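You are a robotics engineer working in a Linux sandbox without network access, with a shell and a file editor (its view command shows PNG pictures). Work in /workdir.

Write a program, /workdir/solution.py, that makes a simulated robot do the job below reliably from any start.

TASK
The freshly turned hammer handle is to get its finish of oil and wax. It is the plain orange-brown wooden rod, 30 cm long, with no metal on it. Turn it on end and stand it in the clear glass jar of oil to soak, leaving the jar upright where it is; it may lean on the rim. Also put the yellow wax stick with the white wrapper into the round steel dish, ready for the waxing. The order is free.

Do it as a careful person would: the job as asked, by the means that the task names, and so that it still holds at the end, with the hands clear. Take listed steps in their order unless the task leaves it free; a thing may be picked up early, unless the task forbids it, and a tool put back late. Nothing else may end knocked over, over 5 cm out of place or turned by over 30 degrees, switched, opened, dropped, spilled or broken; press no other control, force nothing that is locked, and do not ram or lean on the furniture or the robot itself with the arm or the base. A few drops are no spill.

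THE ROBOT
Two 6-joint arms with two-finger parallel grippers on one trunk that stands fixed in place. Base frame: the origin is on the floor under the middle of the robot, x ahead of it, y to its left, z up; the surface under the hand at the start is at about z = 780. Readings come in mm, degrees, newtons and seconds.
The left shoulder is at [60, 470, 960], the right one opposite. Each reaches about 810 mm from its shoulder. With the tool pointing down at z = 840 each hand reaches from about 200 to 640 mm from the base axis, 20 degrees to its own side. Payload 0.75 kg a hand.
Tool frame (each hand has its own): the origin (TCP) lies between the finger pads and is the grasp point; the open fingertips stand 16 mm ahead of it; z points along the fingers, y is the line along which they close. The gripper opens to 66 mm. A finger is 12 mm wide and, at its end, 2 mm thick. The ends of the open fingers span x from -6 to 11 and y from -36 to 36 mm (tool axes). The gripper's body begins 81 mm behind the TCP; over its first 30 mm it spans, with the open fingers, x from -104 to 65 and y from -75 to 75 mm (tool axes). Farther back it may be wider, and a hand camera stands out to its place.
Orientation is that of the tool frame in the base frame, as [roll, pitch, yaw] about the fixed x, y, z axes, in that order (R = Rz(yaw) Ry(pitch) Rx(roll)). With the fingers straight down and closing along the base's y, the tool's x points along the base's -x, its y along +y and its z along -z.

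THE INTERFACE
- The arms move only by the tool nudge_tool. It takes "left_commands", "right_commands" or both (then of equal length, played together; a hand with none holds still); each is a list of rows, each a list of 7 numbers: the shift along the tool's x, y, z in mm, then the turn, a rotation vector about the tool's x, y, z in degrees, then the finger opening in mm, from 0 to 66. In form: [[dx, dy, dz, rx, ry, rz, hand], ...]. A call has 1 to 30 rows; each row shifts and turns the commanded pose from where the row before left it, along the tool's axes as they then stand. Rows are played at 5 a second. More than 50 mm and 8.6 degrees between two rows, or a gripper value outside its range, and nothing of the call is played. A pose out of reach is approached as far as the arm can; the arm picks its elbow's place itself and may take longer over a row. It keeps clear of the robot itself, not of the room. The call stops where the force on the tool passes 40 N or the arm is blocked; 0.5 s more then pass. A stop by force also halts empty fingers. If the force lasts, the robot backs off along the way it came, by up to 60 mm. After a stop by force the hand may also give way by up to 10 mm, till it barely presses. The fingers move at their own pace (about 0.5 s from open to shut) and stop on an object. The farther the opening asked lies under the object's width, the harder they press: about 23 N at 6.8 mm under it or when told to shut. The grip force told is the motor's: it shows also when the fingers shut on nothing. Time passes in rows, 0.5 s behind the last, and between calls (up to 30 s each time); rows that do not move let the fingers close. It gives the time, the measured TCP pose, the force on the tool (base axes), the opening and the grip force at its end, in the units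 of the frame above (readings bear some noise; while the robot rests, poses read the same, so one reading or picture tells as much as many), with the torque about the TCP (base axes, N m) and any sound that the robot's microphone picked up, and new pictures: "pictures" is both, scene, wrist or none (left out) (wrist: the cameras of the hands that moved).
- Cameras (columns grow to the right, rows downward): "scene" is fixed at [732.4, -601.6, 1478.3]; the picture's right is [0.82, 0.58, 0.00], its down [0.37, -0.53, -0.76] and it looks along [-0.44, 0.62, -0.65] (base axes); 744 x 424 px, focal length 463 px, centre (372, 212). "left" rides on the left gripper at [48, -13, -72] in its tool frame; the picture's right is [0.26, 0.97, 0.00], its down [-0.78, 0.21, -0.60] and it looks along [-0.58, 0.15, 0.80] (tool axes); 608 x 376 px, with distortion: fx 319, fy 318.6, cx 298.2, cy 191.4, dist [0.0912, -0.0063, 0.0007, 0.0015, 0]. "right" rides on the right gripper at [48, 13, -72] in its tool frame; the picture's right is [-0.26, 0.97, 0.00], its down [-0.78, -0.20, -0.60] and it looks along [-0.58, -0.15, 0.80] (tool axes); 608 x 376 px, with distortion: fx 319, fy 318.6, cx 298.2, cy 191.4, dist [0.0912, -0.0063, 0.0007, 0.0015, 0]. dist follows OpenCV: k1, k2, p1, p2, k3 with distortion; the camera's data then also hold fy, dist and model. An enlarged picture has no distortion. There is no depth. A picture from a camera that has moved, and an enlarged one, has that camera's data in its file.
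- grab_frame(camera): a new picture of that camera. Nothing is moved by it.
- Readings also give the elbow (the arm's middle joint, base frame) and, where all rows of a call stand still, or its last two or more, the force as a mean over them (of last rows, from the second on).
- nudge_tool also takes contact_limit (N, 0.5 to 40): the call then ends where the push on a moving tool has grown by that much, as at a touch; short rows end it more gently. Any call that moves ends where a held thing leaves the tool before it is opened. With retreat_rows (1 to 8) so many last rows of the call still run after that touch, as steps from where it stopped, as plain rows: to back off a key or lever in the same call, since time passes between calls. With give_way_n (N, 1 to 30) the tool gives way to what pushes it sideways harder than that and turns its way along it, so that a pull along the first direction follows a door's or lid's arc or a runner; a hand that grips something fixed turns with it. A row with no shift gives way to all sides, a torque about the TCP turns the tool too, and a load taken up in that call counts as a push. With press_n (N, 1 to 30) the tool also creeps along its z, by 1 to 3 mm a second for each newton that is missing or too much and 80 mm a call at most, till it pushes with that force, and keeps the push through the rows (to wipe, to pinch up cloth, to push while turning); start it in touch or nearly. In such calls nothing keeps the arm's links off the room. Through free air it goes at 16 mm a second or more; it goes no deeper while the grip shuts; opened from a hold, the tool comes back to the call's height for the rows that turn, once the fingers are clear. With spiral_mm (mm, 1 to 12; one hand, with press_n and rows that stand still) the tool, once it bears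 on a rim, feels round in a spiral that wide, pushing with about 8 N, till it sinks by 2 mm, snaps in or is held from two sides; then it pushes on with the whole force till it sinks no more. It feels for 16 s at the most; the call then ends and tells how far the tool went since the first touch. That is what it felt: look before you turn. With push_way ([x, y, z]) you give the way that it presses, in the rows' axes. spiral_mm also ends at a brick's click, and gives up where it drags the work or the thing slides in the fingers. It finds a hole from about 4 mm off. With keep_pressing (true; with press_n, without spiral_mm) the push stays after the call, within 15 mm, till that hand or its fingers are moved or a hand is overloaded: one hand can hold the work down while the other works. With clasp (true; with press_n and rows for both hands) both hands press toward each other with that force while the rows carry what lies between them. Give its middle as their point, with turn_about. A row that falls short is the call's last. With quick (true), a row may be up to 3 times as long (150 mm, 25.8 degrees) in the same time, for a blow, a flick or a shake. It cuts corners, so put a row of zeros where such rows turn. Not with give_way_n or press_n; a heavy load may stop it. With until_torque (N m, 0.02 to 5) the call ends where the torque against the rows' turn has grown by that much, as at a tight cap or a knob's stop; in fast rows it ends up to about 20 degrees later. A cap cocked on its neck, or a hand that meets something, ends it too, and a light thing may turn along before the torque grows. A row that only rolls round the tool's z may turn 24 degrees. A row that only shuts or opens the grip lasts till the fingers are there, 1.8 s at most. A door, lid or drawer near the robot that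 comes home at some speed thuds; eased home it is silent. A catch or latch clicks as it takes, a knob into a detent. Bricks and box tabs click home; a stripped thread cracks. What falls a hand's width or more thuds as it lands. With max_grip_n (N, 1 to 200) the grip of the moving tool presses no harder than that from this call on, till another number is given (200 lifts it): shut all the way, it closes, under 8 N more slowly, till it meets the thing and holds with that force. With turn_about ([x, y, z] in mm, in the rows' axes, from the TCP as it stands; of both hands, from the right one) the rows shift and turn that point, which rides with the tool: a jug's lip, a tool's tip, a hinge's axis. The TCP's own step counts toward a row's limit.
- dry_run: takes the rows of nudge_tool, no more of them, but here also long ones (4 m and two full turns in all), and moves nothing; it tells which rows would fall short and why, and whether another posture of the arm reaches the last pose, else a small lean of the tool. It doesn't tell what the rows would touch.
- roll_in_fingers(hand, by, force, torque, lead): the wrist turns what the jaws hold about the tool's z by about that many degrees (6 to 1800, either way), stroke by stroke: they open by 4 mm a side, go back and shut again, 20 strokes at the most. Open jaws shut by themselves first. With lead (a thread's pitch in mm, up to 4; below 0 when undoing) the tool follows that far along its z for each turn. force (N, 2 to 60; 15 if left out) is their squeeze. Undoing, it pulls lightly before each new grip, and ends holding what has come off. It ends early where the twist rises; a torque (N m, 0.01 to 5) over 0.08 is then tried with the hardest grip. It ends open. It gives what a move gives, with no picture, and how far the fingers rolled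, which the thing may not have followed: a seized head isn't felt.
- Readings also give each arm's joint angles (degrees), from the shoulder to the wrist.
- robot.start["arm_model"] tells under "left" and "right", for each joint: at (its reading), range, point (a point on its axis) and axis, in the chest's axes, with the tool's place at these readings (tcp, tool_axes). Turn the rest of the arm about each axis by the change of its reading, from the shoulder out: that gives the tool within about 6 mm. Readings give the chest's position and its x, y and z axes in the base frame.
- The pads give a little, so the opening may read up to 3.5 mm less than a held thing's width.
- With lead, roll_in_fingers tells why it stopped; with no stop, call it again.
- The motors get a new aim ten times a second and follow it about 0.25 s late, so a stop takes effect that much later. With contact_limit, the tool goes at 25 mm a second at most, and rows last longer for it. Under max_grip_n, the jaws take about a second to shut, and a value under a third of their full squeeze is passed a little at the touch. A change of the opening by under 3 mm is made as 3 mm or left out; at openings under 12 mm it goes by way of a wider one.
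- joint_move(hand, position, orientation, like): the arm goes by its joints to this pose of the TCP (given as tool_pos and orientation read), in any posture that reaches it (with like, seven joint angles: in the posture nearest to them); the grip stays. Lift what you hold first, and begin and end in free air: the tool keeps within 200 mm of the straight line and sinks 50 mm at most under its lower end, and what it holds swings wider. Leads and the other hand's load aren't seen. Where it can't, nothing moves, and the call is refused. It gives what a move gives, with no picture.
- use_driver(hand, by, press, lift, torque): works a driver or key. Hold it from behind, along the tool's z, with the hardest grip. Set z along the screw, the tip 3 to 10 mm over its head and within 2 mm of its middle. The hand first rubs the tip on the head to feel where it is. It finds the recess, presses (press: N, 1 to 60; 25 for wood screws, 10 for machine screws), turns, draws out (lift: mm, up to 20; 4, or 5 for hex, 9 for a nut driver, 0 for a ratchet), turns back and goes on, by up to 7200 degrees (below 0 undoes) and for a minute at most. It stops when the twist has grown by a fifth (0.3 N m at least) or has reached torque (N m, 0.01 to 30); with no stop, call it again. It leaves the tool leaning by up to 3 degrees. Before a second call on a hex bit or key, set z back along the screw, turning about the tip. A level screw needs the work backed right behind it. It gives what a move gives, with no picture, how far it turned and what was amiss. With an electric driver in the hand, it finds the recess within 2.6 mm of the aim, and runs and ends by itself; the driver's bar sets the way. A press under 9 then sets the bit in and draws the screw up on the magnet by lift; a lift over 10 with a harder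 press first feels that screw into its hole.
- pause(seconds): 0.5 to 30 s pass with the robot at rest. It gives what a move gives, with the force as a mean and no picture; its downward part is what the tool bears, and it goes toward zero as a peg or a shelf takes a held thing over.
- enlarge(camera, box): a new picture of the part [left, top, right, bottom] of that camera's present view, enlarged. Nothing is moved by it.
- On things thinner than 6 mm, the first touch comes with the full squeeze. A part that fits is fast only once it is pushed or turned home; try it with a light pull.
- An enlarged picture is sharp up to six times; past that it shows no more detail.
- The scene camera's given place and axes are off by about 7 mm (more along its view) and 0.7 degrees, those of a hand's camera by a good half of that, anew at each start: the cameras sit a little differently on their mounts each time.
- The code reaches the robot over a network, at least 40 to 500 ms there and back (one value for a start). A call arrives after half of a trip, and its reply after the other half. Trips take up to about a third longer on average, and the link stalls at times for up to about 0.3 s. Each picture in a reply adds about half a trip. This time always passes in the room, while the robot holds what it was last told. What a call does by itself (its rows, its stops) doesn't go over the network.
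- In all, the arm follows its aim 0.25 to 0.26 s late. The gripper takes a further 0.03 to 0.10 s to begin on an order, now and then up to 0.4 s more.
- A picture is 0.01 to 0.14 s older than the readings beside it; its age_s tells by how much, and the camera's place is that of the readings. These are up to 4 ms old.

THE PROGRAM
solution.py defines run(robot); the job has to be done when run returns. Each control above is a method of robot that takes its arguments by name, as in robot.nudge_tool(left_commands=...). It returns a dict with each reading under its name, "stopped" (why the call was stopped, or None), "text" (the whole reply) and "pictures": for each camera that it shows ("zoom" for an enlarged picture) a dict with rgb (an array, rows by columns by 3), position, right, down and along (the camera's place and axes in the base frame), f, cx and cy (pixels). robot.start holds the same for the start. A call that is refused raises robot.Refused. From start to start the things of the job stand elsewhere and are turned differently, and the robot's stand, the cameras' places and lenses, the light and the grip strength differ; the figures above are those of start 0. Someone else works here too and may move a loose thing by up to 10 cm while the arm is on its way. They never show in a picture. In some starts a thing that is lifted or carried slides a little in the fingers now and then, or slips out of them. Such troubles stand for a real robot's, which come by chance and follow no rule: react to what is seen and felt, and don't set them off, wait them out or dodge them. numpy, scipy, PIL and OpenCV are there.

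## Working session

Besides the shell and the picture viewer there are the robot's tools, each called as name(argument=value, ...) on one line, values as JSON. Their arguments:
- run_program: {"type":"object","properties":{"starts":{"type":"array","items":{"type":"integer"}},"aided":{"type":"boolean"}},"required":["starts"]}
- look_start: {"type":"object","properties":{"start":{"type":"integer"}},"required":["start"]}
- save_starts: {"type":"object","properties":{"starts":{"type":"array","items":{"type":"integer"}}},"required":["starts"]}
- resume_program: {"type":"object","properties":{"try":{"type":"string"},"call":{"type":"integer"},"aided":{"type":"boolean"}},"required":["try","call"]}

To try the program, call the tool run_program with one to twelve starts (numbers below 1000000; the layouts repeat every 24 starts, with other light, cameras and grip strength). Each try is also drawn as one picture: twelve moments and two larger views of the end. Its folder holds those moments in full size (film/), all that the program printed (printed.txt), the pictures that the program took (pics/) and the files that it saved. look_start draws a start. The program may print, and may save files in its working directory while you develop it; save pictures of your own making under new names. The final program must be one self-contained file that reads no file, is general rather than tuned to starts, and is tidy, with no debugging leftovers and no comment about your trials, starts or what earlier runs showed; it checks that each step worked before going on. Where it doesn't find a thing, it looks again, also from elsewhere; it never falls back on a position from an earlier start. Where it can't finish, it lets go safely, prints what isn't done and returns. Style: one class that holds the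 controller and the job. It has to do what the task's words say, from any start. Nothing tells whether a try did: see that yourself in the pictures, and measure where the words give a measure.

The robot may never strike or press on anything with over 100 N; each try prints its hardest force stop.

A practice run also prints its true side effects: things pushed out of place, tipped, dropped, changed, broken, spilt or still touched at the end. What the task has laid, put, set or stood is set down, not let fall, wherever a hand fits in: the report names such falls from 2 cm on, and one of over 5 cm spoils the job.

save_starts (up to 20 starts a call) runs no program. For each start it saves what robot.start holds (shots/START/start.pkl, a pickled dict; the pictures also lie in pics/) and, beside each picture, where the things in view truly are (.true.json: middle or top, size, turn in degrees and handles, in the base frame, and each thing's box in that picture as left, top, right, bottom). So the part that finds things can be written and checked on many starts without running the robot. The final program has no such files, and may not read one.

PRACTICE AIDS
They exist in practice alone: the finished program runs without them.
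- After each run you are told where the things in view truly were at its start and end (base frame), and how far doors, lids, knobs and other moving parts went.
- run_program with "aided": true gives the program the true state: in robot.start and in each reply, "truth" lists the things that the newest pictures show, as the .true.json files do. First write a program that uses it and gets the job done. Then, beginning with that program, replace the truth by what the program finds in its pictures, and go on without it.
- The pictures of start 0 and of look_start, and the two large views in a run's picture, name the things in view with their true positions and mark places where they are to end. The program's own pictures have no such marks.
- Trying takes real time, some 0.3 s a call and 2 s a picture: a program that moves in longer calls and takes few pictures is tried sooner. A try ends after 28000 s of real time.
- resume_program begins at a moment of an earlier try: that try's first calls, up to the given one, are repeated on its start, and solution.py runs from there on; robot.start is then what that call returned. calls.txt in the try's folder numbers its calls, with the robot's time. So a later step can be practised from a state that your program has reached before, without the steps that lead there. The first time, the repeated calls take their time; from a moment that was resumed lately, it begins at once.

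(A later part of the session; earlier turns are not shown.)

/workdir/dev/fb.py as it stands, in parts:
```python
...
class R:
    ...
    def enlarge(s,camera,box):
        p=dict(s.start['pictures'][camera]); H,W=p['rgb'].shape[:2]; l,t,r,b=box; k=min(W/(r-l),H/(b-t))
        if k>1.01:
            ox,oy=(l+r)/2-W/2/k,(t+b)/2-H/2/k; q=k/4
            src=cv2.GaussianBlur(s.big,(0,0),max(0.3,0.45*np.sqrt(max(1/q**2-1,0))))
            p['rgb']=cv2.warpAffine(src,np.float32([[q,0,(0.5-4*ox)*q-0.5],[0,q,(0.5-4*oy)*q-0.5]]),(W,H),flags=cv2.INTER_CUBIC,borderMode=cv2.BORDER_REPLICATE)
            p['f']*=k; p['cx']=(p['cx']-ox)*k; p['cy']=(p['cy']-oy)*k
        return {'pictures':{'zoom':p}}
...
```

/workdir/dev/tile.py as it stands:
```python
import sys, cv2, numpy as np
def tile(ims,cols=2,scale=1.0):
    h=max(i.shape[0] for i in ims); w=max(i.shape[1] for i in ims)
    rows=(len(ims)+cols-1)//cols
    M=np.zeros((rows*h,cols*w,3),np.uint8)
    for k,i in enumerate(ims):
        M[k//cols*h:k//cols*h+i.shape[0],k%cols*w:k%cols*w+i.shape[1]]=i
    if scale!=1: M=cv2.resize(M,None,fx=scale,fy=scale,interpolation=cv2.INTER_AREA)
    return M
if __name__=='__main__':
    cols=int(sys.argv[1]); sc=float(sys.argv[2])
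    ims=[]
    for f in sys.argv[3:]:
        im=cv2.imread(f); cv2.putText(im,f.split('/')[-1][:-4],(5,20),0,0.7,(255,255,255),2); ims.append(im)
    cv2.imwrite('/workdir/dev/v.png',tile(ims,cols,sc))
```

```bash
cd /workdir/runs; for s in 104 109; do echo == $s; grep -n -B14 -A14 SETBACK 019_start$s/log.txt | cut -c1-220; done; echo; grep -n -B6 -A10 SETBACK 019_start103/log.txt | cut -c1-200
```

```text
== 104
28-   #25 push r [ -5.7 -10.7  54.1] [ 0.  -0.  -0.2] got [ -8.8 -10.8  30.3] [-1.   1.7 -0.3] F [18.3 15.4 -5.5] gap 24.5 z 834.3
29-   #26 push r [ 3.1  0.1 23.8] [ 1.  -1.7  0.1] got [ 2.7 -0.7 21.9] [ 0.7 -1.   0.1] F [16.3 11.3 -5.2] gap 24.5 z 856.2
30-PUT
31-[11] #29 refresh() -> False: s:d 0.60/1.00 s:j 0.73/1.00 s:h 0.95/0.67 s:h 0.63/0.60
32-   #29 fingers l 66.0 -> 66.0 0.0
33-   #30 swing l [ 22.7 -17.5 120.3  16.1  74.8 -79.4] -> [-0.1 -0.  -0.2 -0.3  0.4  0.2] at [ 303.9  303.8 1004.5] gap 66.0 t 37.6
34-[12] #32 look({'dish': 54}, ['scene', 'left'], 0) -> True: s:d 0.61/1.00 l:d 0.92/1.00
35-      bias l [ 9.3 -8.8 -6. ] [-1.9  2.5  0.1] r [  7.4 -10.9  -1.4] [ 1.6  3.9 -0.5]
36-      held [-14.4   0.    8.9] axis [94.   0.  34.1] rel [ 268.4 -283.6   66.9] dir [ 88.8 -46.   -1.2]
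37-   #33 swing r [  63.6   44.3   56.7  -25.1   54.3 -117.5] -> [-0.1  3.1 -0.   0.5  0.1  0.1] at [408.8  51.4 873. ] gap 24.0 t 40.9
38-   #34 swing r [  75.4   46.5   56.   -42.3   37.6 -122.8] -> [-0.1  0.8  0.7  0.7  0.5  0.1] at [320.1 157.7 918.3] gap 24.0 t 42.2
39-[13] #37 look({'wax': 60, 'dish': 18}, ['scene', 'left', 'right'], 0) -> True: s:w 0.58/0.67 s:d 0.70/0.80 l:w 0.96/0.67 l:d 0.91/0.87 r:w 0.82/0.50 r:d 0.11/0.04
40-      bias l [ 13.2  -5.3 -11.1] [-1.9  1.3  1.7] r [ 8.8 -5.2 -4.1] [-4.2 10.  -5.3]
41-      held [-11.7  -0.    6.8] axis [89.9  0.  43.9] rel [  9.5   8.2 123.2] dir [56.9 60.3 56. ]
42:SETBACK RuntimeError('the way into the dish has changed')
43-PUT
44-[14] #40 refresh() -> False: s:d 0.68/0.79 s:j 0.74/1.00 s:h 0.95/1.00 s:h 0.53/1.00
45-   #40 fingers l 66.0 -> 66.0 0.1
46-   #41 swing l [  9.2 -16.7 126.5  29.8  73.  -95.1] -> [ 0.4  0.2 -0.4 -0.7  0.3  0.2] at [306.7 330.9 976.1] gap 66.0 t 48.9
47-[15] #43 look({'dish': 54}, ['scene', 'left'], 0) -> True: s:d 0.68/0.80 l:d 0.92/1.00
48-      bias l [ 11.1  -8.8 -10.3] [-0.3  2.   1.4] r [ 8.8 -5.2 -4.1] [-4.2 10.  -5.3]
49-      held [-11.7  -0.    6.8] axis [89.9  0.  43.9] rel [ 10.2  10.3 123.9] dir [56.  60.4 56.7]
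50-   refused joint_move it found no way there; nothing moved
51-   #43 swing r [69.3 48.4 44.3 -2.3 56.8  1.2] -> [   6.    -0.9   12.1  -39.8  -18.9 -123.9] at [321.8 165.6 916.8] gap 24.0 t 48.9
52-   #44 swing r [ 73.6  46.9  53.2 -29.6  43.8 -84.5] -> [ 0.1  1.7 -0.4  0.2  0.6 -0.4] at [324.1 152.9 902.6] gap 24.0 t 52.7
53-   refused joint_move it found no way there; nothing moved
54-   #44 swing r [69.3 48.4 44.3 -2.3 56.8  1.2] -> [  4.4   0.2   8.5 -27.1 -12.4 -86.1] at [324.1 152.9 902.6] gap 24.0 t 52.7
55-   refused joint_move it found no way there; nothing moved
56-   #44 swing r [69.3 48.4 44.3 -2.3 56.8  1.2] -> [  4.4   0.2   8.5 -27.1 -12.4 -86.1] at [324.1 152.9 902.6] gap 24.0 t 52.7
== 109
52-      held [-13.8   0.    3.5] axis [95.9  0.  28.3] rel [  4.1   4.1 105.9] dir [-1.2 79.8 60.3]
53-   #49 push r [-3.8  4.9 -2.1] [-3.1  1.5  0.2] got [-2.1  3.5 -2.1] [-3.1  1.5  0.5] F [-23.  -25.   -0.8] gap 20.9 z 897.2
54-   #50 push r [-1.8  1.4  0. ] [ 0. -0. -0.] got [-1.2  0.7  0. ] [-0.1 -0.   0.1] F [-16.2 -18.3  -0.1] gap 20.9 z 897.2
55-[15] #53 look({'wax': 60, 'dish': 18}, ['scene', 'left', 'right'], 0) -> True: s:w 0.30/0.52 s:d 0.75/0.49 l:w 0.60/0.47 l:d 0.83/0.77 r:w 0.63/0.53 r:d 0.13/0.05
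56-      bias l [ 1.1 -5.6  1.7] [-3.1 -4.3  2.4] r [ 16.2 -16.4 -25.7] [ 0.4 -2.7 -6.4]
57-      held [-13.8   0.    3.6] axis [95.9  0.  28.2] rel [  3.4   3.7 100.3] dir [-0.1 83.9 54.5]
58-   #54 push r [-3.6  5.2  0. ] [0. 0. 0.] got [-3.6  6.2 -0.5] [ 0.   0.1 -0.1] F [-23.2 -25.7  -1. ] gap 20.9 z 892.9
59-[16] #57 look({'wax': 60, 'dish': 18}, ['scene', 'left', 'right'], 0) -> True: s:w 0.25/0.58 s:d 0.75/0.50 l:w 0.54/0.53 l:d 0.83/0.74 r:w 0.72/0.52 r:d 0.09/0.04
60-      bias l [ 0.  -5.   1.5] [-3.4 -4.7  2.5] r [ 18.9 -18.9 -32.8] [-0.   1.  -5.3]
61-      held [-13.8   0.    3.5] axis [96.1  0.  27.8] rel [ 1.9  8.5 92.3] dir [ 2.1 79.9 60.1]
62-   #58 push r [ -2.    0.4 -25.5] [-2.9  0.3  1.7] got [ -2.7  -0.3 -26.3] [-3.   0.3  1.6] F [-24.2 -27.5   0.8] gap 20.9 z 859.5
63-[17] #61 look({'wax': 24, 'dish': 18}, ['scene', 'left', 'right'], 0) -> True: s:w 0.36/0.36 s:d 0.70/0.34 l:w 0.74/0.33 l:d 0.82/0.66 r:w 0.62/0.52 r:d 0.02/0.24
64-      bias l [ 1.  -4.   3.8] [-3.8 -4.4  4.3] r [ 22.  -20.6 -34.4] [-3.7 -2.1 -8.1]
65-      held [-15.    0.    5.2] axis [97.3  0.  22.9] rel [ 3.5  5.5 63.2] dir [-2.9 83.4 55.1]
66:SETBACK RuntimeError('the way into the dish has changed')
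67-   #62 push r [-2.4  2.4 42.4] [3.4 4.4 1.1] got [-3.9  5.  42. ] [3.3 4.7 1.2] F [-14.  -15.    0.6] gap 20.9 z 899.9
68-PUT
69-[18] #65 refresh() -> False: s:j 0.70/1.00 s:h 0.98/1.00 s:h 0.66/1.00
70-   #65 fingers l 66.0 -> 66.1 0.1
71-   #66 swing l [ 23.6   2.  107.9  22.7  59.6 -54.9] -> [ 0.4  0.7 -0.5 -0.8  0.6  0.8] at [394.1 246.8 972.2] gap 66.1 t 91.8
72-[19] #68 look({'dish': 54}, ['scene', 'left'], 0) -> True: s:d 0.76/0.58 l:d 0.84/0.84
73-      bias l [ 7.2 -4.3  2.2] [-2.6 -3.8  1.8] r [ 22.  -20.6 -34.4] [-3.7 -2.1 -8.1]
74-      held [-15.    0.    5.2] axis [97.3  0.  22.9] rel [ -0.6  10.4 105.1] dir [ 0.1 80.  60. ]
75-   #69 swing r [ 50.6  44.8  57.3  54.2  30.5 124.8] -> [-0.1  3.5 -0.3  0.1  0.3 -0.3] at [465.2 104.1 899.5] gap 20.9 t 95.4
76-[20] #72 look({'wax': 60, 'dish': 18}, ['scene', 'left', 'right'], 0) -> True: s:w 0.55/0.26 s:d 0.79/0.84 l:w 0.57/0.72 l:d 0.86/1.00 r:w 0.67/0.51 r:d 0.06/0.04
77-      bias l [ 8.  -3.7  1.9] [-2.1 -3.6  1.3] r [ 8.9 -6.7 -1.3] [-0.2  0.4 -4.2]
78-      held [-16.1  -0.    7.6] axis [99.1  0.  13.7] rel [-13.4  16.4 134.9] dir [22.2 58.8 77.8]
79-   #73 push r [ 12.7 -12.6 -22.6] [-8.5 -3.3 -0.6] got [  9.8 -14.1  -7.9] [-7.8 -4.3 -0.2] F [-12.1 -12.9  -3.6] gap 20.9 z 924.7
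80-   #74 push r [  1.6   0.9 -14.2] [-0.  0. -0.] got [ 1.5  2.2 -3.5] [ 0.5 -0.2  0. ] F [-18.4 -20.5  -0.8] gap 20.9 z 921.2

67-GRASP handle right at -15 tilt 0 lean 0 x-1.0 flip 0 2.5s
68-   #63 fingers r 58 -> 58.0 0.0
69-   #64 swing r [ 35.2   9.6 104.5  -5.   57.7 -52.1] -> [-0.1  0.1  0.7 -0.   0.5  0.6] at [ 409.9 -255.   920.5] gap 58.0 t 80.2
70-[19] #68 find('dish', None) -> None: s:d 0.13/1.00 s:d 0.73/1.00
71-      at [408.6 131.6 780. ] [100.   0.   0.] False
72-[20] #70 refresh() -> True: s:d 0.13/1.00 s:d 0.73/1.00 s:j 0.74/1.00 s:h 0.99/1.00 s:h 0.64/1.00
73:SETBACK RuntimeError('something was moved')
74-   #71 swing r [ 31.1 -26.7 107.9  -3.2 101.8   7.1] -> [ 0.1  1.3 -0.1 -0.1 -0.3 -0.5] at [ 253.6 -377.6 1095.7] gap 58.0 t 85.0
75-[21] #73 in_vessel('scene', 'wax', 0) -> True: s:w 0.56/1.00 s:w 0.49/1.00 s:w 0.52/1.00
76-[22] #75 find('jar', None) -> None: s:j 0.75/1.00
77-      at [580.4 -29.1 780. ] [100.   0.   0.] False
78-[23] #77 find('handle', None) -> None: s:h 0.98/1.00 s:h 0.63/1.00 s:h 0.21/1.00 s:h 0.13/1.00
79-      at [ 407.2 -228.5  796.3] [ -2.5 100.    0. ] False
80-GRASP handle right at -15 tilt 0 lean 0 x-1.0 flip 0 3.5s
81-   #77 fingers r 58 -> 58.0 0.1
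82-   #78 swing r [ 35.3   9.6 104.5  -5.   57.7 -51.9] -> [-0.2  0.1  0.6  0.1  0.7  0.3] at [ 409.4 -254.6  920.8] gap 58.0 t 92.0
83-[24] #81 refresh() -> False: s:d 0.73/1.00 s:j 0.74/1.00 s:h 0.98/1.00 s:h 0.62/1.00
```

View /workdir/runs/019_start109/film.png

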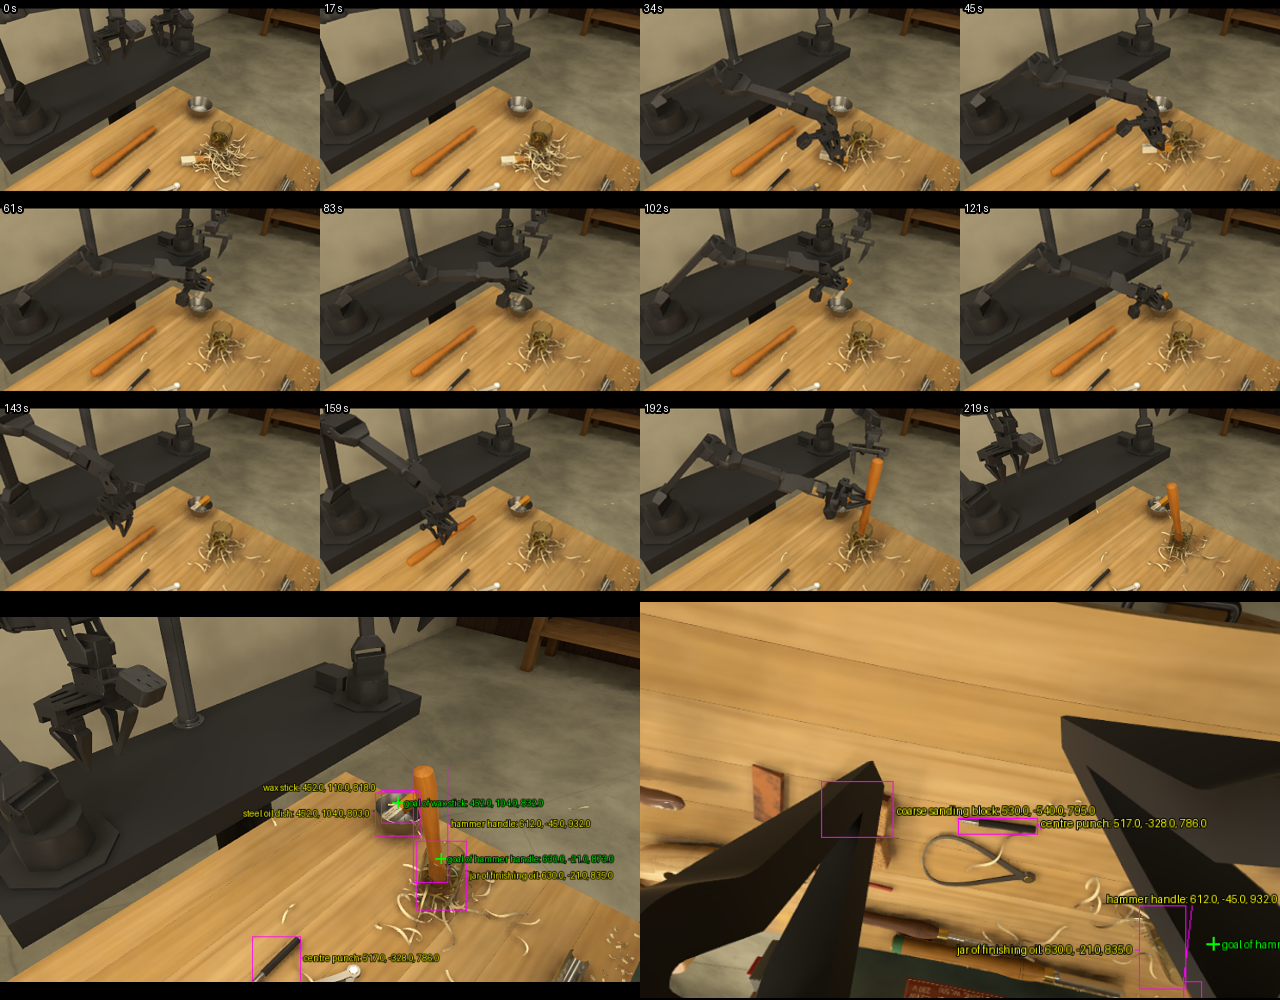

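```bash
cd /workdir/runs/019_start109; sed -n 30,52p log.txt | cut -c1-200; sed -n 80,110p log.txt | cut -c1-200; cd /workdir/dev; python3 tile.py 3 0.65 ../runs/019_start109/d13_*.jpg ../runs/019_start109/d15_*.jpg ../runs/019_start109/d17_*.jpg
```

```text
   #27 push r [-1.1 -0.8  2.9] [ 0. -0.  0.] got [-1.5 -1.1  0.3] [-0.1  0.2 -0.1] F [26.3 17.3 -0.5] gap 43.8 z 797.1
   #28 push r [0.4 0.3 2.6] [ 0. -0.  0.] got [-0.7 -0.4 -0.2] [-0.1  0.1 -0. ] F [ 4.1  3.6 -1.3] gap 43.8 z 796.9
   #29 push r [1.1 0.7 2.8] [ 0. -0.  0.] got [-1.6 -1.1  2.2] [-0.6  0.7  0.2] F [-16.8 -10.9  -1.9] gap 44.1 z 799.1
   #30 fingers r 0 -> 20.9 32.6
   #31 push r [ 1.8  1.9 54.3] [ 1.  -1.2  0.1] got [-0.1  1.6 34.7] [0.2 0.3 0. ] F [ 2.2  3.  -8.1] gap 20.9 z 835.1
   #32 push r [ 1.9  0.3 19.6] [ 0.8 -1.5  0.1] got [ 2.9  1.4 22.5] [ 0.8 -1.5  0. ] F [18.2 11.7 -4.2] gap 20.9 z 857.6
PUT
[11] #35 refresh() -> False: s:h 0.98/0.96 s:h 0.67/0.93
   #35 fingers l 66.0 -> 66.1 0.0
   #36 swing l [ 30.8   2.2 100.4  10.2  63.5 -42.4] -> [-0.1  0.   0.8 -0.5  0.3  0.6] at [398.  227.5 995.1] gap 66.1 t 48.9
[12] #38 look({'dish': 54}, ['scene', 'left'], 0) -> True: s:d 0.55/0.44 l:d 0.85/1.00
      bias l [ 7.2 -7.5  4.6] [-1.1 -3.3  1.9] r [13.2 -5.3 -5.3] [ 7.6 -1.9 -3.4]
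      held [-10.1   0.    6.5] axis [94.8 -0.  31.7] rel [ 154.6 -231.7   70.2] dir [67.3 73.9  3.1]
   #39 swing r [ 37.8  36.6  68.1 -25.7  71.9 167. ] -> [-0.2  3.  -0.4  0.7 -0.5  0.2] at [ 544.7 -213.2  876.4] gap 20.9 t 52.6
   #40 swing r [ 49.4  48.3  55.4  49.4  33.8 114.5] -> [-0.   0.7  0.7 -0.9  0.2  0.3] at [462.7 107.3 914.1] gap 20.9 t 55.4
[13] #43 look({'wax': 60, 'dish': 18}, ['scene', 'left', 'right'], 0) -> True: s:w 0.20/0.75 s:d 0.71/0.53 l:w 0.53/0.56 l:d 0.84/0.84 r:w 0.68/0.52 r:d 0.07/0.03
      bias l [ 3.4 -6.6  3.2] [-1.9 -3.5  0.7] r [ 10.   -7.5 -16.5] [ 2.7  2.2 -4.9]
      held [-13.4   0.    1.5] axis [92.1 -0.  38.9] rel [ -3.1  -1.1 111.1] dir [-0.6 83.2 55.5]
   #44 push r [3.9 9.3 0.3] [0.3 5.2 3.1] got [ 1.9 11.6  1.2] [0.8 5.  3.1] F [-22.8 -22.8   0.1] gap 20.9 z 904.1
   #45 push r [ 1.8 -2.7  0. ] [-0.  0.  0.] got [ 2.9 -2.4  0.6] [ 0.1  0.2 -0.3] F [-13.9 -11.3   1.3] gap 20.9 z 904.7
[14] #48 look({'wax': 60, 'dish': 18}, ['scene', 'left', 'right'], 0) -> True: s:w 0.22/0.59 s:d 0.76/0.45 l:w 0.55/0.47 l:d 0.83/0.81 r:w 0.63/0.53 r:d 0.02/0.04
      bias l [ 2.7 -6.9  2.7] [-2.7 -3.9  2.2] r [ 13.5 -12.8 -21.9] [ 1.6 -1.8 -6.3]
      held [-13.8   0.    3.5] axis [95.9  0.  28.3] rel [  4.1   4.1 105.9] dir [-1.2 79.8 60.3]
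   #74 push r [  1.6   0.9 -14.2] [-0.  0. -0.] got [ 1.5  2.2 -3.5] [ 0.5 -0.2  0. ] F [-18.4 -20.5  -0.8] gap 20.9 z 921.2
   #75 push r [ -0.   -1.8 -10.4] [-0.  0. -0.] got [ 0.6  0.2 -3.7] [ 0.5 -0.3  0. ] F [2.8 4.  5.1] gap 20.9 z 917.5
   #76 push r [-1.  -2.5  0. ] [-0.  0. -0.] got [-1.  -2.5 -7.6] [-0.4  0.4  0. ] F [8.2 8.8 2.6] gap 20.9 z 909.9
[21] #79 look({'wax': 60, 'dish': 18}, ['scene', 'left', 'right'], 0) -> True: s:w 0.37/0.57 s:d 0.76/0.80 l:w 0.52/0.86 l:d 0.86/0.87 r:w 0.62/0.54 r:d 0.31/0.12
      bias l [10.2 -2.3  3.6] [-1.7 -3.3  1.8] r [ 7.2 -0.4 -9.7] [-1.7 -2.1 -9.3]
      held [-16.1   0.    7.3] axis [98.5 -0.  17.1] rel [ -1.4   5.  104.5] dir [10.1 75.1 65.2]
   #80 push r [  3.3  -5.  -31.5] [ 4.3  4.7 -2.4] got [  2.9  -5.1 -24.4] [ 4.6  4.1 -2.5] F [2.2 0.8 4.7] gap 20.9 z 877.1
[22] #83 look({'wax': 24, 'dish': 18}, ['scene', 'left', 'right'], 0) -> True: s:w 0.54/0.48 s:d 0.78/0.64 l:w 0.64/0.63 l:d 0.86/0.75 r:w 0.65/0.57 r:d 0.24/0.10
      bias l [ 7.6 -2.1  2.7] [-1.9 -4.   1.5] r [ 3.4  3.7 -6.2] [ -5.   -4.1 -10.1]
      held [-16.    0.    7.2] axis [98.6 -0.  16.7] rel [-2.9  4.6 83.5] dir [18.3 71.5 67.5]
SET DOWN
   #84 push r [ -0.  -0. -20.] [0. 0. 0.] got [  0.4   0.2 -18.7] [ 0.1 -0.1  0. ] F [3.7 4.2 3.7] gap 20.9 z 861.9
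   #85 push r [-0.  -0.  -9.9] [0. 0. 0.] got [  0.   -0.3 -10.6] [-0.1  0.1 -0. ] F [1.9 1.7 4.8] gap 20.9 z 851.3
   #86 push r [-0. -0. -7.] [0. 0. 0.] got [ 0.1 -0.6 -5.7] [ 0.1 -0.1  0. ] F [3.5 4.  5.3] gap 20.9 z 845.6
   #87 push r [-0. -0. -7.] [0. 0. 0.] got [ 0.9  0.8 -0.3] [ 0.5 -0.2 -0. ] F [-1.3 -2.1  8.3] gap 20.9 z 845.3
   #88 push r [ 0.   0.  10.7] [0. 0. 0.] got [ 0.3 -0.9 -0.3] [-0.4  0.3 -0.4] F [-0.1  1.4  3.2] gap 20.9 z 845.0
   #89 fingers r 44 -> 43.8 0.1
   #90 push r [-23.8 -66.6  55.6] [0. 0. 0.] got [-22.4 -66.8  38.1] [-1.1  1.1 -0. ] F [12.4 15.7 -7. ] gap 43.8 z 881.8
   #91 swing l [ 23.9 -26.7 108.7   2.  101.9   0.7] -> [-0.1  1.4 -0.1  0.1 -0.2 -0.6] at [ 253.3  378.  1095.9] gap 66.1 t 130.1
   #92 swing r [ 29.  -25.4 106.2  -4.4 104.   13.2] -> [-0.2  1.2 -0.1  0.4 -0.5  0.1] at [ 253.4 -377.2 1095.8] gap 43.8 t 132.7
[23] #94 in_vessel('scene', 'wax', 0) -> True: s:w 0.66/1.00 s:w 0.65/1.00 s:w 0.55/1.00
[24] #96 find('jar', None) -> None: s:j 0.71/1.00
      at [638.2 -22.2 780. ] [100.   0.   0.] False
[25] #98 find('handle', None) -> None: s:h 0.97/1.00 s:h 0.66/1.00 s:h 0.11/1.00 s:h 0.11/1.00
      at [ 401.8 -268.9  796.3] [ -2.3 100.    0. ] False
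GRASP handle right at -15 tilt 0 lean 0 x-1.0 flip 0 2.1s
   #99 fingers r 58 -> 58.0 0.0
   #100 swing r [ 30.1   4.8 110.8  -7.4  55.7 -47.1] -> [-0.1  0.3 -0.4  0.   0.8  0.4] at [ 407.6 -292.   921.7] gap 58.0 t 143.4
[26] #103 refresh() -> False: s:d 0.64/1.00 s:j 0.71/1.00 s:h 0.98/1.00 s:h 0.66/1.00
   #104 push r [ -5.2  -2.8 -46.7] [-3.3  5.5  0.5] got [ -5.6  -3.4 -47.8] [-3.2  5.3  1. ] F [-4.2 -3.1  1.6] gap 58.0 z 873.9
[27] #105 look({'handle': 37.5}, ['right'], 36) -> True: r:h 0.95/0.74 r:d 0.01/0.18 r:j 0.03/0.02
```

View /workdir/dev/v.png

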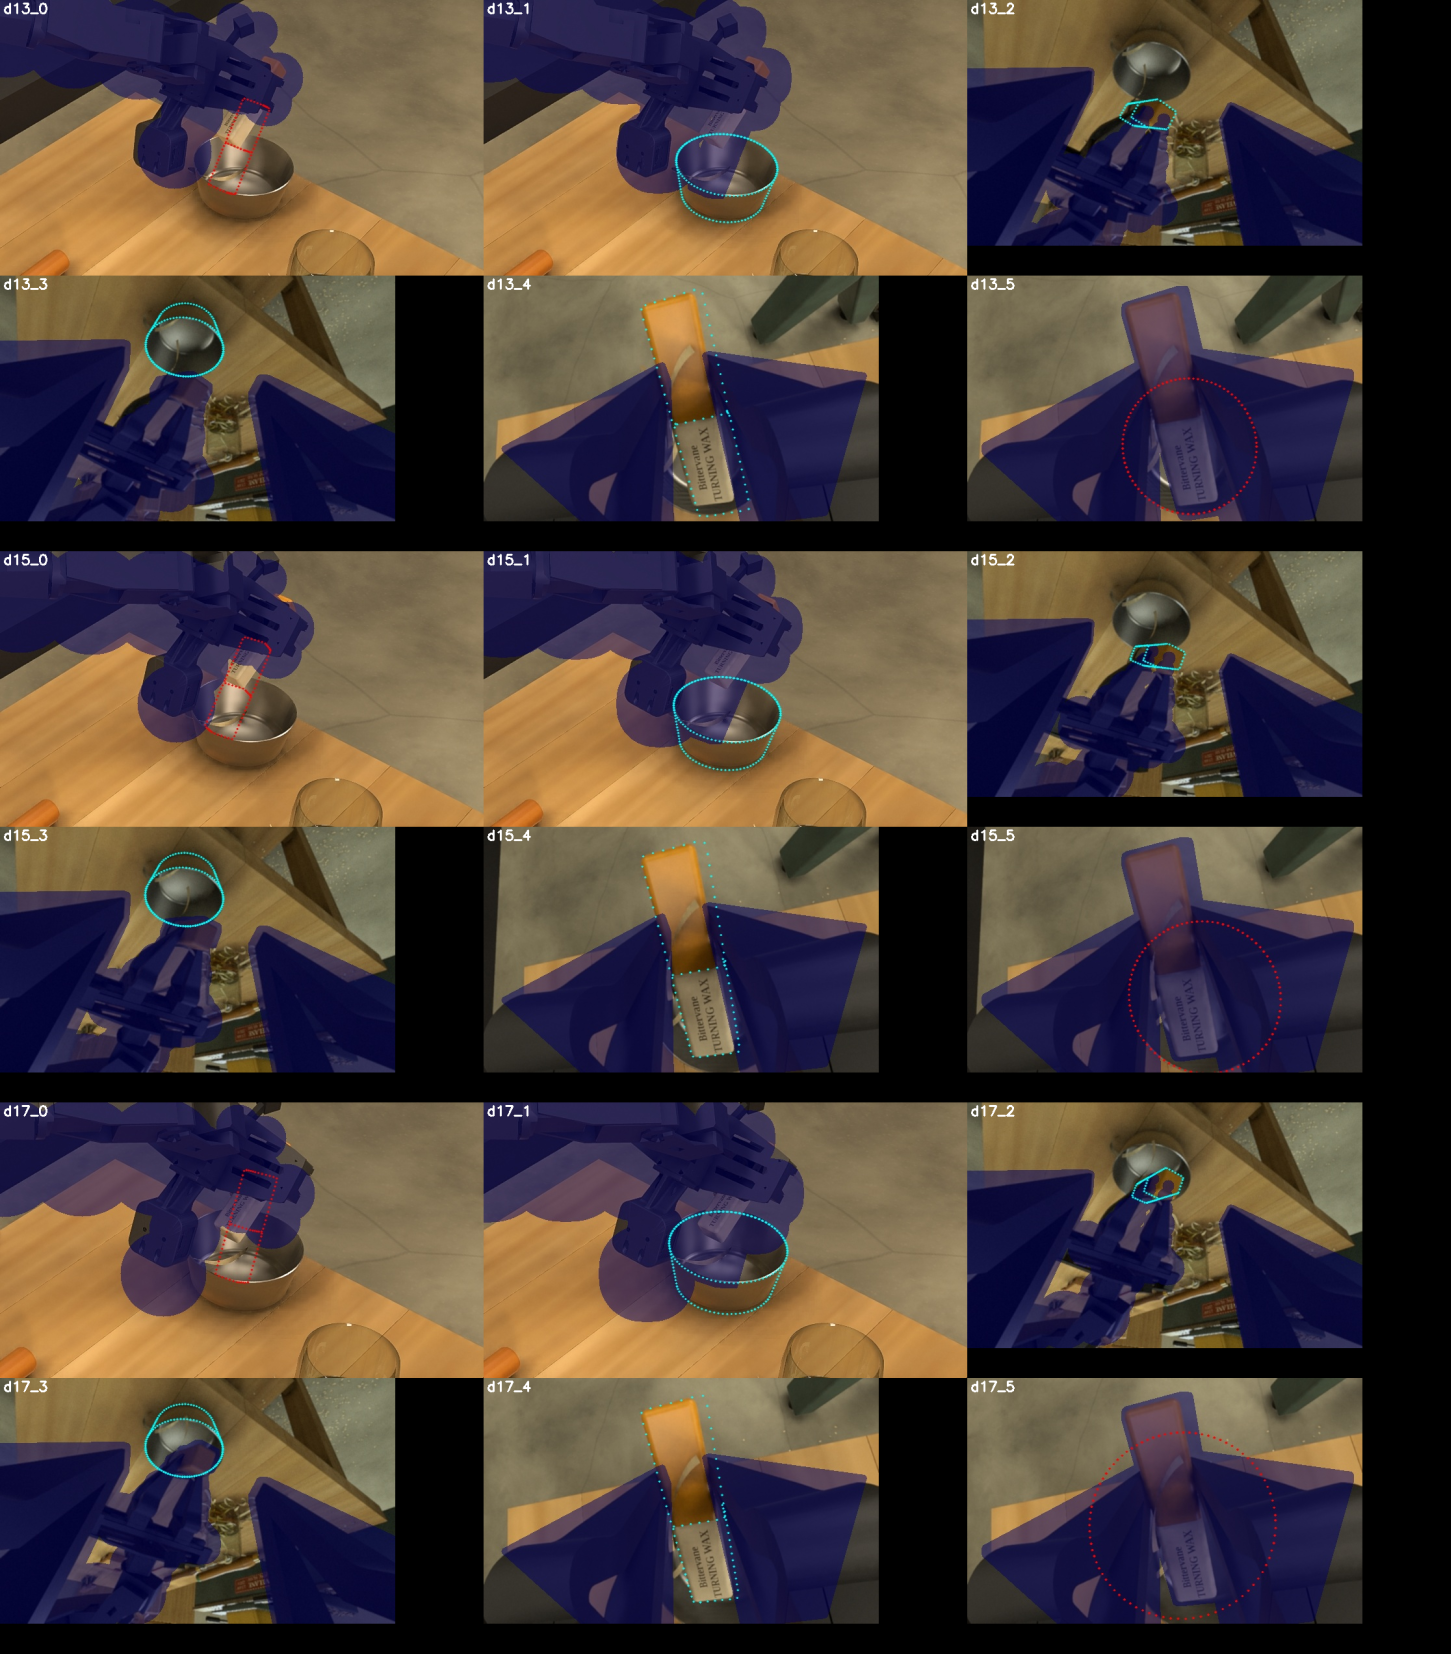

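```bash
cd /workdir/runs/019_start103; sed -n 30,68p log.txt | cut -c1-200; cd ..; grep -h "bias" 019_*/log.txt | sed 's/[][]/ /g' | awk '{l=sqrt($3^2+$4^2+$5^2); r=sqrt($10^2+$11^2+$12^2); print (l>r?l:r)}' | sort -n | awk '{a[NR]=$1} END{print a[int(NR*.5)], a[int(NR*.9)], a[int(NR*.97)], a[NR]}'; grep -c . 019_*/log.txt; grep -h "stopped\|sound" 019_*/log.txt | head
```

```text
   #27 push r [ 5.6  0.7 26.8] [ 1.5 -2.  -0.5] got [ 8.3  2.4 28.8] [ 1.6 -2.2 -0.5] F [15.6 10.2 -4.4] gap 24.1 z 856.9
PUT
[11] #30 refresh() -> False: s:d 0.72/1.00 s:j 0.74/1.00
   #30 fingers l 66.0 -> 66.0 0.0
   #31 swing l [ 24.7 -21.9 133.5  23.   46.3 -45.6] -> [-0.2  0.  -0.2 -0.3  0.6  0.2] at [320.1 286.9 977.3] gap 66.0 t 34.5
[12] #33 look({'dish': 54}, ['scene', 'left'], 0) -> True: s:d 0.72/1.00 l:d 0.92/1.00
      bias l [13.3 -9.8  0.9] [ 1.2 -1.4  1.3] r [15.8 -7.2 -3.2] [ 1.8 -3.4 -2.1]
      held [ 6.1  0.  11. ] axis [-98.8  -0.  -15.4] rel [ 124.2 -297.7   68.9] dir [-37.2 -92.8  -3. ]
   #34 swing r [ 34.   31.1  79.1   9.5  65.1 109.8] -> [-0.1  2.8  0.  -0.1 -0.5  0.2] at [ 476.6 -173.   858.2] gap 24.1 t 37.7
   #35 swing r [ 55.5  44.9  55.    3.2  62.8 130.3] -> [-0.2  0.5  0.7  0.2  0.5 -0.3] at [410.5  25.2 875.2] gap 24.1 t 39.1
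   #36 swing r [ 58.2  52.2  45.4  17.6  35.9 155.9] -> [-0.1  0.7  0.4 -0.2  0.8  0.1] at [422.3 146.7 907.5] gap 24.1 t 40.7
[13] #39 look({'wax': 60, 'dish': 18}, ['scene', 'left', 'right'], 0) -> True: s:w 0.43/0.57 s:d 0.77/0.88 l:w 0.84/0.65 l:d 0.93/1.00 r:w 0.48/0.39 r:d 0.24/0.13
      bias l [ 11.4 -10.5  -0.9] [ 0.8 -2.   0.9] r [10.7 -7.  -0.8] [ 2.2 -2.3 -0.7]
      held [ 8.7  0.  11.5] axis [-98.9  -0.  -14.8] rel [ -2.1   8.2 128.2] dir [-22.9 -77.7 -58.6]
   #40 push r [  4.4  -0.2 -20.6] [-2.1 -0.5  0.7] got [  2.2   1.6 -19.6] [-1.5 -0.7  0.8] F [-17.7 -25.2   0.3] gap 24.1 z 890.3
   #41 push r [ 2.  -2.2  0. ] [-0.  0. -0.] got [ 2.7 -1.1  0. ] [-0.1 -0.2  0.1] F [-2.2 -1.8  2.7] gap 24.1 z 890.3
[14] #44 look({'wax': 60, 'dish': 18}, ['scene', 'left', 'right'], 0) -> True: s:w 0.44/0.59 s:d 0.78/0.80 l:w 0.92/0.65 l:d 0.91/0.87 r:w 0.58/0.40 r:d 0.47/0.19
      bias l [11.1 -9.4 -0. ] [ 0.8 -2.   1. ] r [ 8.6 -5.7  1.4] [ 1.6 -1.7 -1.5]
      held [ 8.2  0.  12.3] axis [-98.6  -0.  -16.5] rel [  0.5  10.2 109.8] dir [-19.7 -80.3 -56.3]
   #45 push r [  0.6  -2.1 -42.5] [ 0.  0. -0.] got [ -0.6  -2.1 -37.1] [ 0.3 -0.1  0.2] F [2.4 4.6 4.2] gap 24.1 z 855.4
[15] #48 look({'wax': 24, 'dish': 18}, ['scene', 'left', 'right'], 0) -> True: s:w 0.50/0.61 s:d 0.76/0.66 l:w 0.91/0.70 l:d 0.87/0.66 r:w 0.70/0.40 r:d 0.72/0.36
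      bias l [15.8 -6.6 -0.2] [ 2.  -2.   2.3] r [ 9.1 -6.3 -1.6] [-3.5 -2.7 -1.6]
      held [ 8.3  0.  12.1] axis [-98.6   0.  -16.9] rel [ 1.9  7.3 69.7] dir [-21.1 -80.9 -54.9]
SET DOWN
   #49 push r [ -0.  -0. -20.] [0. 0. 0.] got [  0.4  -0.9 -20.9] [-0.1  0.1 -0.1] F [-1.1 -1.7  5.3] gap 24.1 z 831.5
   #50 push r [-0. -0. -7.] [0. 0. 0.] got [ 0.2  0.1 -6.8] [ 0.1 -0.2  0.1] F [0.6 3.3 5. ] gap 24.1 z 824.7
   #51 push r [-0. -0. -7.] [0. 0. 0.] got [ 0.8  1.  -0.9] [ 0.5 -0.1 -0.2] F [ -9.4 -13.    8.6] gap 24.0 z 823.8
   #52 push r [ 0.   0.  10.1] [0. 0. 0.] got [ 0.1 -0.4 -0.2] [-0.1  0.3 -0.2] F [-4.9 -6.5  2.4] gap 24.0 z 823.6
   #53 fingers r 44 -> 43.9 0.1
   #54 push r [-24.6 -57.1  65.1] [0. 0. 0.] got [-26.8 -58.9  43.5] [-1.9  1.2  0.3] F [14.5 19.5 -6.4] gap 43.9 z 867.2
   #55 swing l [ 27.6 -29.5 110.1  -1.9 101.5   4.5] -> [-0.1  0.9  0.8  0.1 -0.3 -0.2] at [ 251.   379.3 1092.6] gap 66.0 t 68.5
   #56 swing r [ 31.1 -26.7 107.9  -3.2 101.8   7.1] -> [ 0.2  1.3 -0.2  0.1 -0.2  0.4] at [ 253.  -376.9 1096.1] gap 43.9 t 71.1
[16] #58 in_vessel('scene', 'wax', 0) -> True: s:w 0.55/1.00 s:w 0.43/1.00 s:w 0.50/1.00
[17] #60 find('jar', None) -> None: s:j 0.74/1.00
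      at [580.4 -29.1 780. ] [100.   0.   0.] False
[18] #62 find('handle', None) -> None: s:h 0.98/1.00 s:h 0.60/1.00 s:h 0.21/1.00 s:h 0.14/1.00
      at [ 407.4 -228.7  796.3] [ -2.6 100.    0. ] False
GRASP handle right at -15 tilt 0 lean 0 x-1.0 flip 0 2.5s
   #63 fingers r 58 -> 58.0 0.0
17.3692 22.5987 26.7022 45.7353
019_start100/log.txt:111
019_start101/log.txt:157
019_start102/log.txt:120
019_start103/log.txt:133
019_start104/log.txt:138
019_start105/log.txt:152
019_start106/log.txt:204
019_start107/log.txt:129
019_start108/log.txt:162
019_start109/log.txt:156
019_start98/log.txt:125
019_start99/log.txt:117
```

```bash
cd /workdir/dev; ls ../runs/019_start103/pics | sed -n 1,200p | tr '\n' ' ' | cut -c1-900; python3 tile.py 3 0.65 ../runs/019_start103/d15_*.jpg ../runs/019_start103/d16_*.jpg ../runs/019_start103/d19_*.jpg
```

```text
000_left.json 000_left.png 000_right.json 000_right.png 000_scene.json 000_scene.png 001_zoom.json 001_zoom.png 002_zoom.json 002_zoom.png 003_zoom.json 003_zoom.png 004_zoom.json 004_zoom.png 005_zoom.json 005_zoom.png 006_zoom.json 006_zoom.png 007_zoom.json 007_zoom.png 008_zoom.json 008_zoom.png 010_zoom.json 010_zoom.png 011_zoom.json 011_zoom.png 012_zoom.json 012_zoom.png 017_zoom.json 017_zoom.png 018_zoom.json 018_zoom.png 019_zoom.json 019_zoom.png 020_zoom.json 020_zoom.png 023_zoom.json 023_zoom.png 025_zoom.json 025_zoom.png 033_zoom.json 033_zoom.png 034_zoom.json 034_zoom.png 035_zoom.json 035_zoom.png 037_zoom.json 037_zoom.png 038_zoom.json 038_zoom.png 043_zoom.json 043_zoom.png 044_zoom.json 044_zoom.png 045_zoom.json 045_zoom.png 049_zoom.json 049_zoom.png 050_zoom.json 050_zoom.png 051_zoom.json 051_zoom.png 054_zoom.json 054_zoom.png 055_zoom.json 055_zoom.png 056_z
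```

View /workdir/dev/v.png

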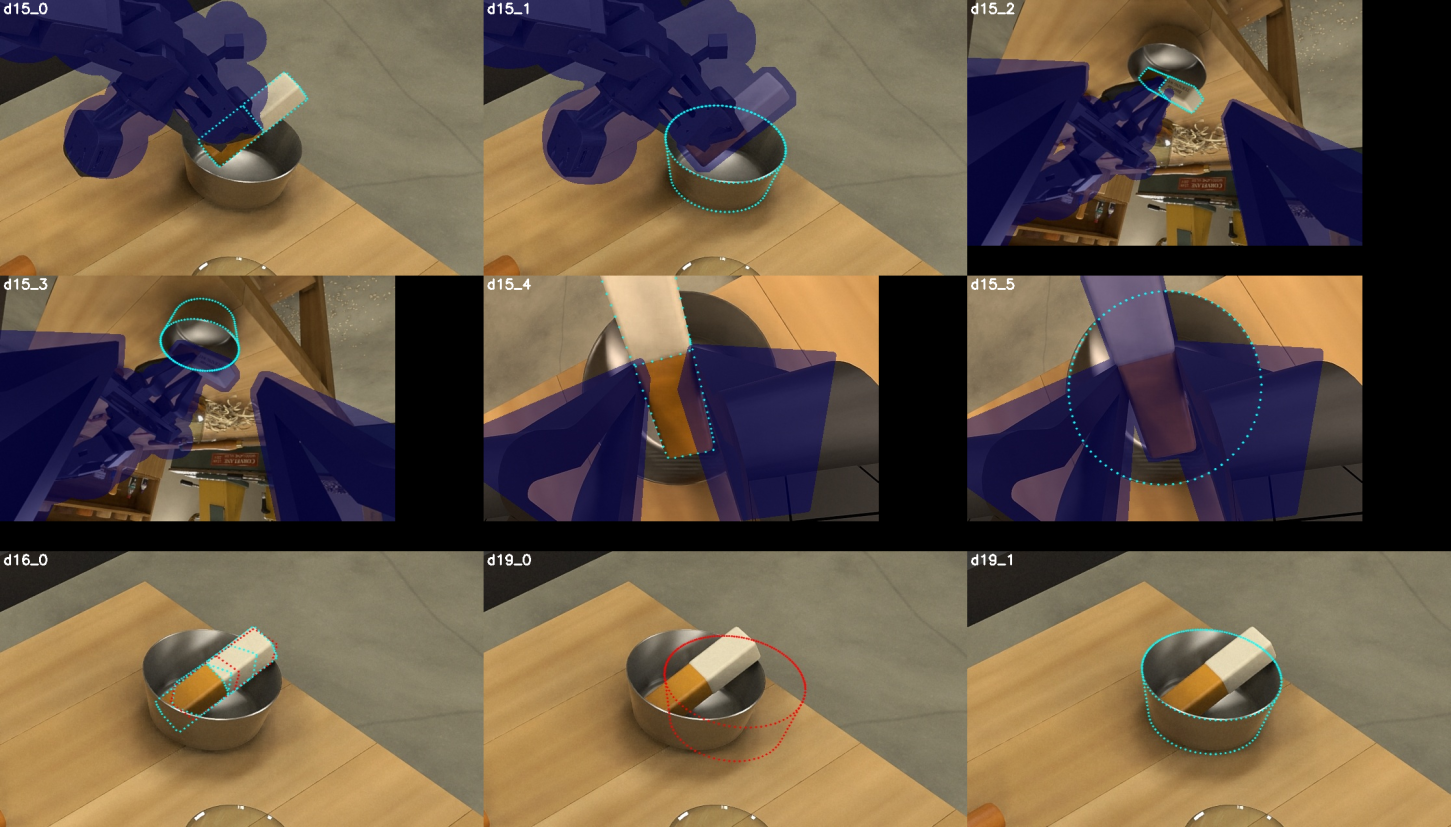

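```bash
cd /workdir; sed -n 46,58p runs/019_start103/calls.txt | cut -c1-260; cat > solution.py <<'E'
import numpy as np
def show(tag, r):
    t={x['name']:x for x in r.get('truth') or []}
    print(tag, r['right_tool_pos'], r['right_finger_gap'], {k:(v['centre']) for k,v in t.items() if 'dish' in k or 'wax' in k})
def run(robot):
    show('start', robot.grab_frame(camera='scene')|{k:robot.start[k] for k in ('right_tool_pos','right_finger_gap')})
    show('open', robot.nudge_tool(right_commands=[[0,0,0,0,0,0,44]]*4, pictures='scene'))
    for i in range(6):
        show(i, robot.nudge_tool(right_commands=[[0,0,-15,0,0,0,44]], pictures='scene'))
        robot.enlarge(camera='scene', box=[380,120,560,260])
E
```

```text
46 54.4 s enlarge
47 54.8 s enlarge
48 55.1 s enlarge
49 58.4 s nudge_tool
50 59.8 s nudge_tool
51 61.1 s nudge_tool
52 62.2 s nudge_tool
53 64.3 s nudge_tool
54 66.5 s nudge_tool
55 68.5 s joint_move
56 71.1 s joint_move
57 71.3 s enlarge
58 71.7 s enlarge
```

resume_program(try="019_start103", call=52, aided=true)

```text
start 103: the program ran to its end; ended at 73 s after 14 calls; force stops 0; side effects: none; picture: runs/020_start103/film.png
truly, at the start (base frame, mm): hammer handle middle [393.0, -220.0, 796.0], turned 0.0 degrees; jar of finishing oil middle [568.0, -20.0, 835.0], turned 154.0 degrees; wax stick middle [531.0, -134.0, 791.0], turned -112.0 degrees; steel oil dish middle [408.0, 165.0, 803.0], turned 173.0 degrees; centre punch middle [517.0, -278.0, 786.0], turned -86.0 degrees
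truly, at the end (base frame, mm): hammer handle middle [393.0, -220.0, 796.0], turned 0.0 degrees; jar of finishing oil middle [568.0, -20.0, 835.0], turned 154.0 degrees; wax stick middle [396.0, 152.0, 816.0], turned -97.0 degrees; steel oil dish middle [395.0, 147.0, 803.0], turned 177.0 degrees; centre punch middle [517.0, -278.0, 786.0], turned -86.0 degrees
truly, parts that move: caliper leg turns from 0 (shut) to 45 (open) degrees: 0 at the start, 0 to 0 on the way, 0 at the end
start [412.4, 151.9, 825.2] 24.0 {'wax stick': [411.0, 171.0, 821.0], 'steel oil dish': [408.0, 165.0, 803.0]}
open [412.4, 151.8, 825.3] 43.9 {'wax stick': [409.0, 170.0, 816.0], 'steel oil dish': [408.0, 165.0, 803.0]}
0 [407.8, 141.7, 823.3] 43.6 {'wax stick': [405.0, 161.0, 826.0], 'steel oil dish': [405.0, 159.0, 812.0]}
1 [401.6, 128.6, 821.5] 43.9 {'wax stick': [400.0, 151.0, 832.0], 'steel oil dish': [402.0, 152.0, 818.0]}
2 [398.0, 118.3, 831.8] 43.9 {'wax stick': [396.0, 152.0, 816.0], 'steel oil dish': [395.0, 147.0, 803.0]}
3 [394.8, 108.6, 842.4] 43.9 {'wax stick': [396.0, 152.0, 816.0], 'steel oil dish': [395.0, 147.0, 803.0]}
4 [391.9, 99.0, 854.0] 43.9 {'wax stick': [396.0, 152.0, 816.0], 'steel oil dish': [395.0, 147.0, 803.0]}
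5 [389.5, 89.2, 864.9] 43.9 {'wax stick': [396.0, 152.0, 816.0], 'steel oil dish': [395.0, 147.0, 803.0]}
```

```bash
cd /workdir/dev; ls ../runs/020_start103/pics | grep png | tr '\n' ' '; python3 tile.py 3 0.65 $(ls ../runs/020_start103/pics/*zoom.png | tail -6)
```

```text
063_scene.png 064_scene.png 065_scene.png 066_zoom.png 067_scene.png 068_zoom.png 069_scene.png 070_zoom.png 071_scene.png 072_zoom.png 073_scene.png 074_zoom.png 075_scene.png 076_zoom.png 
```

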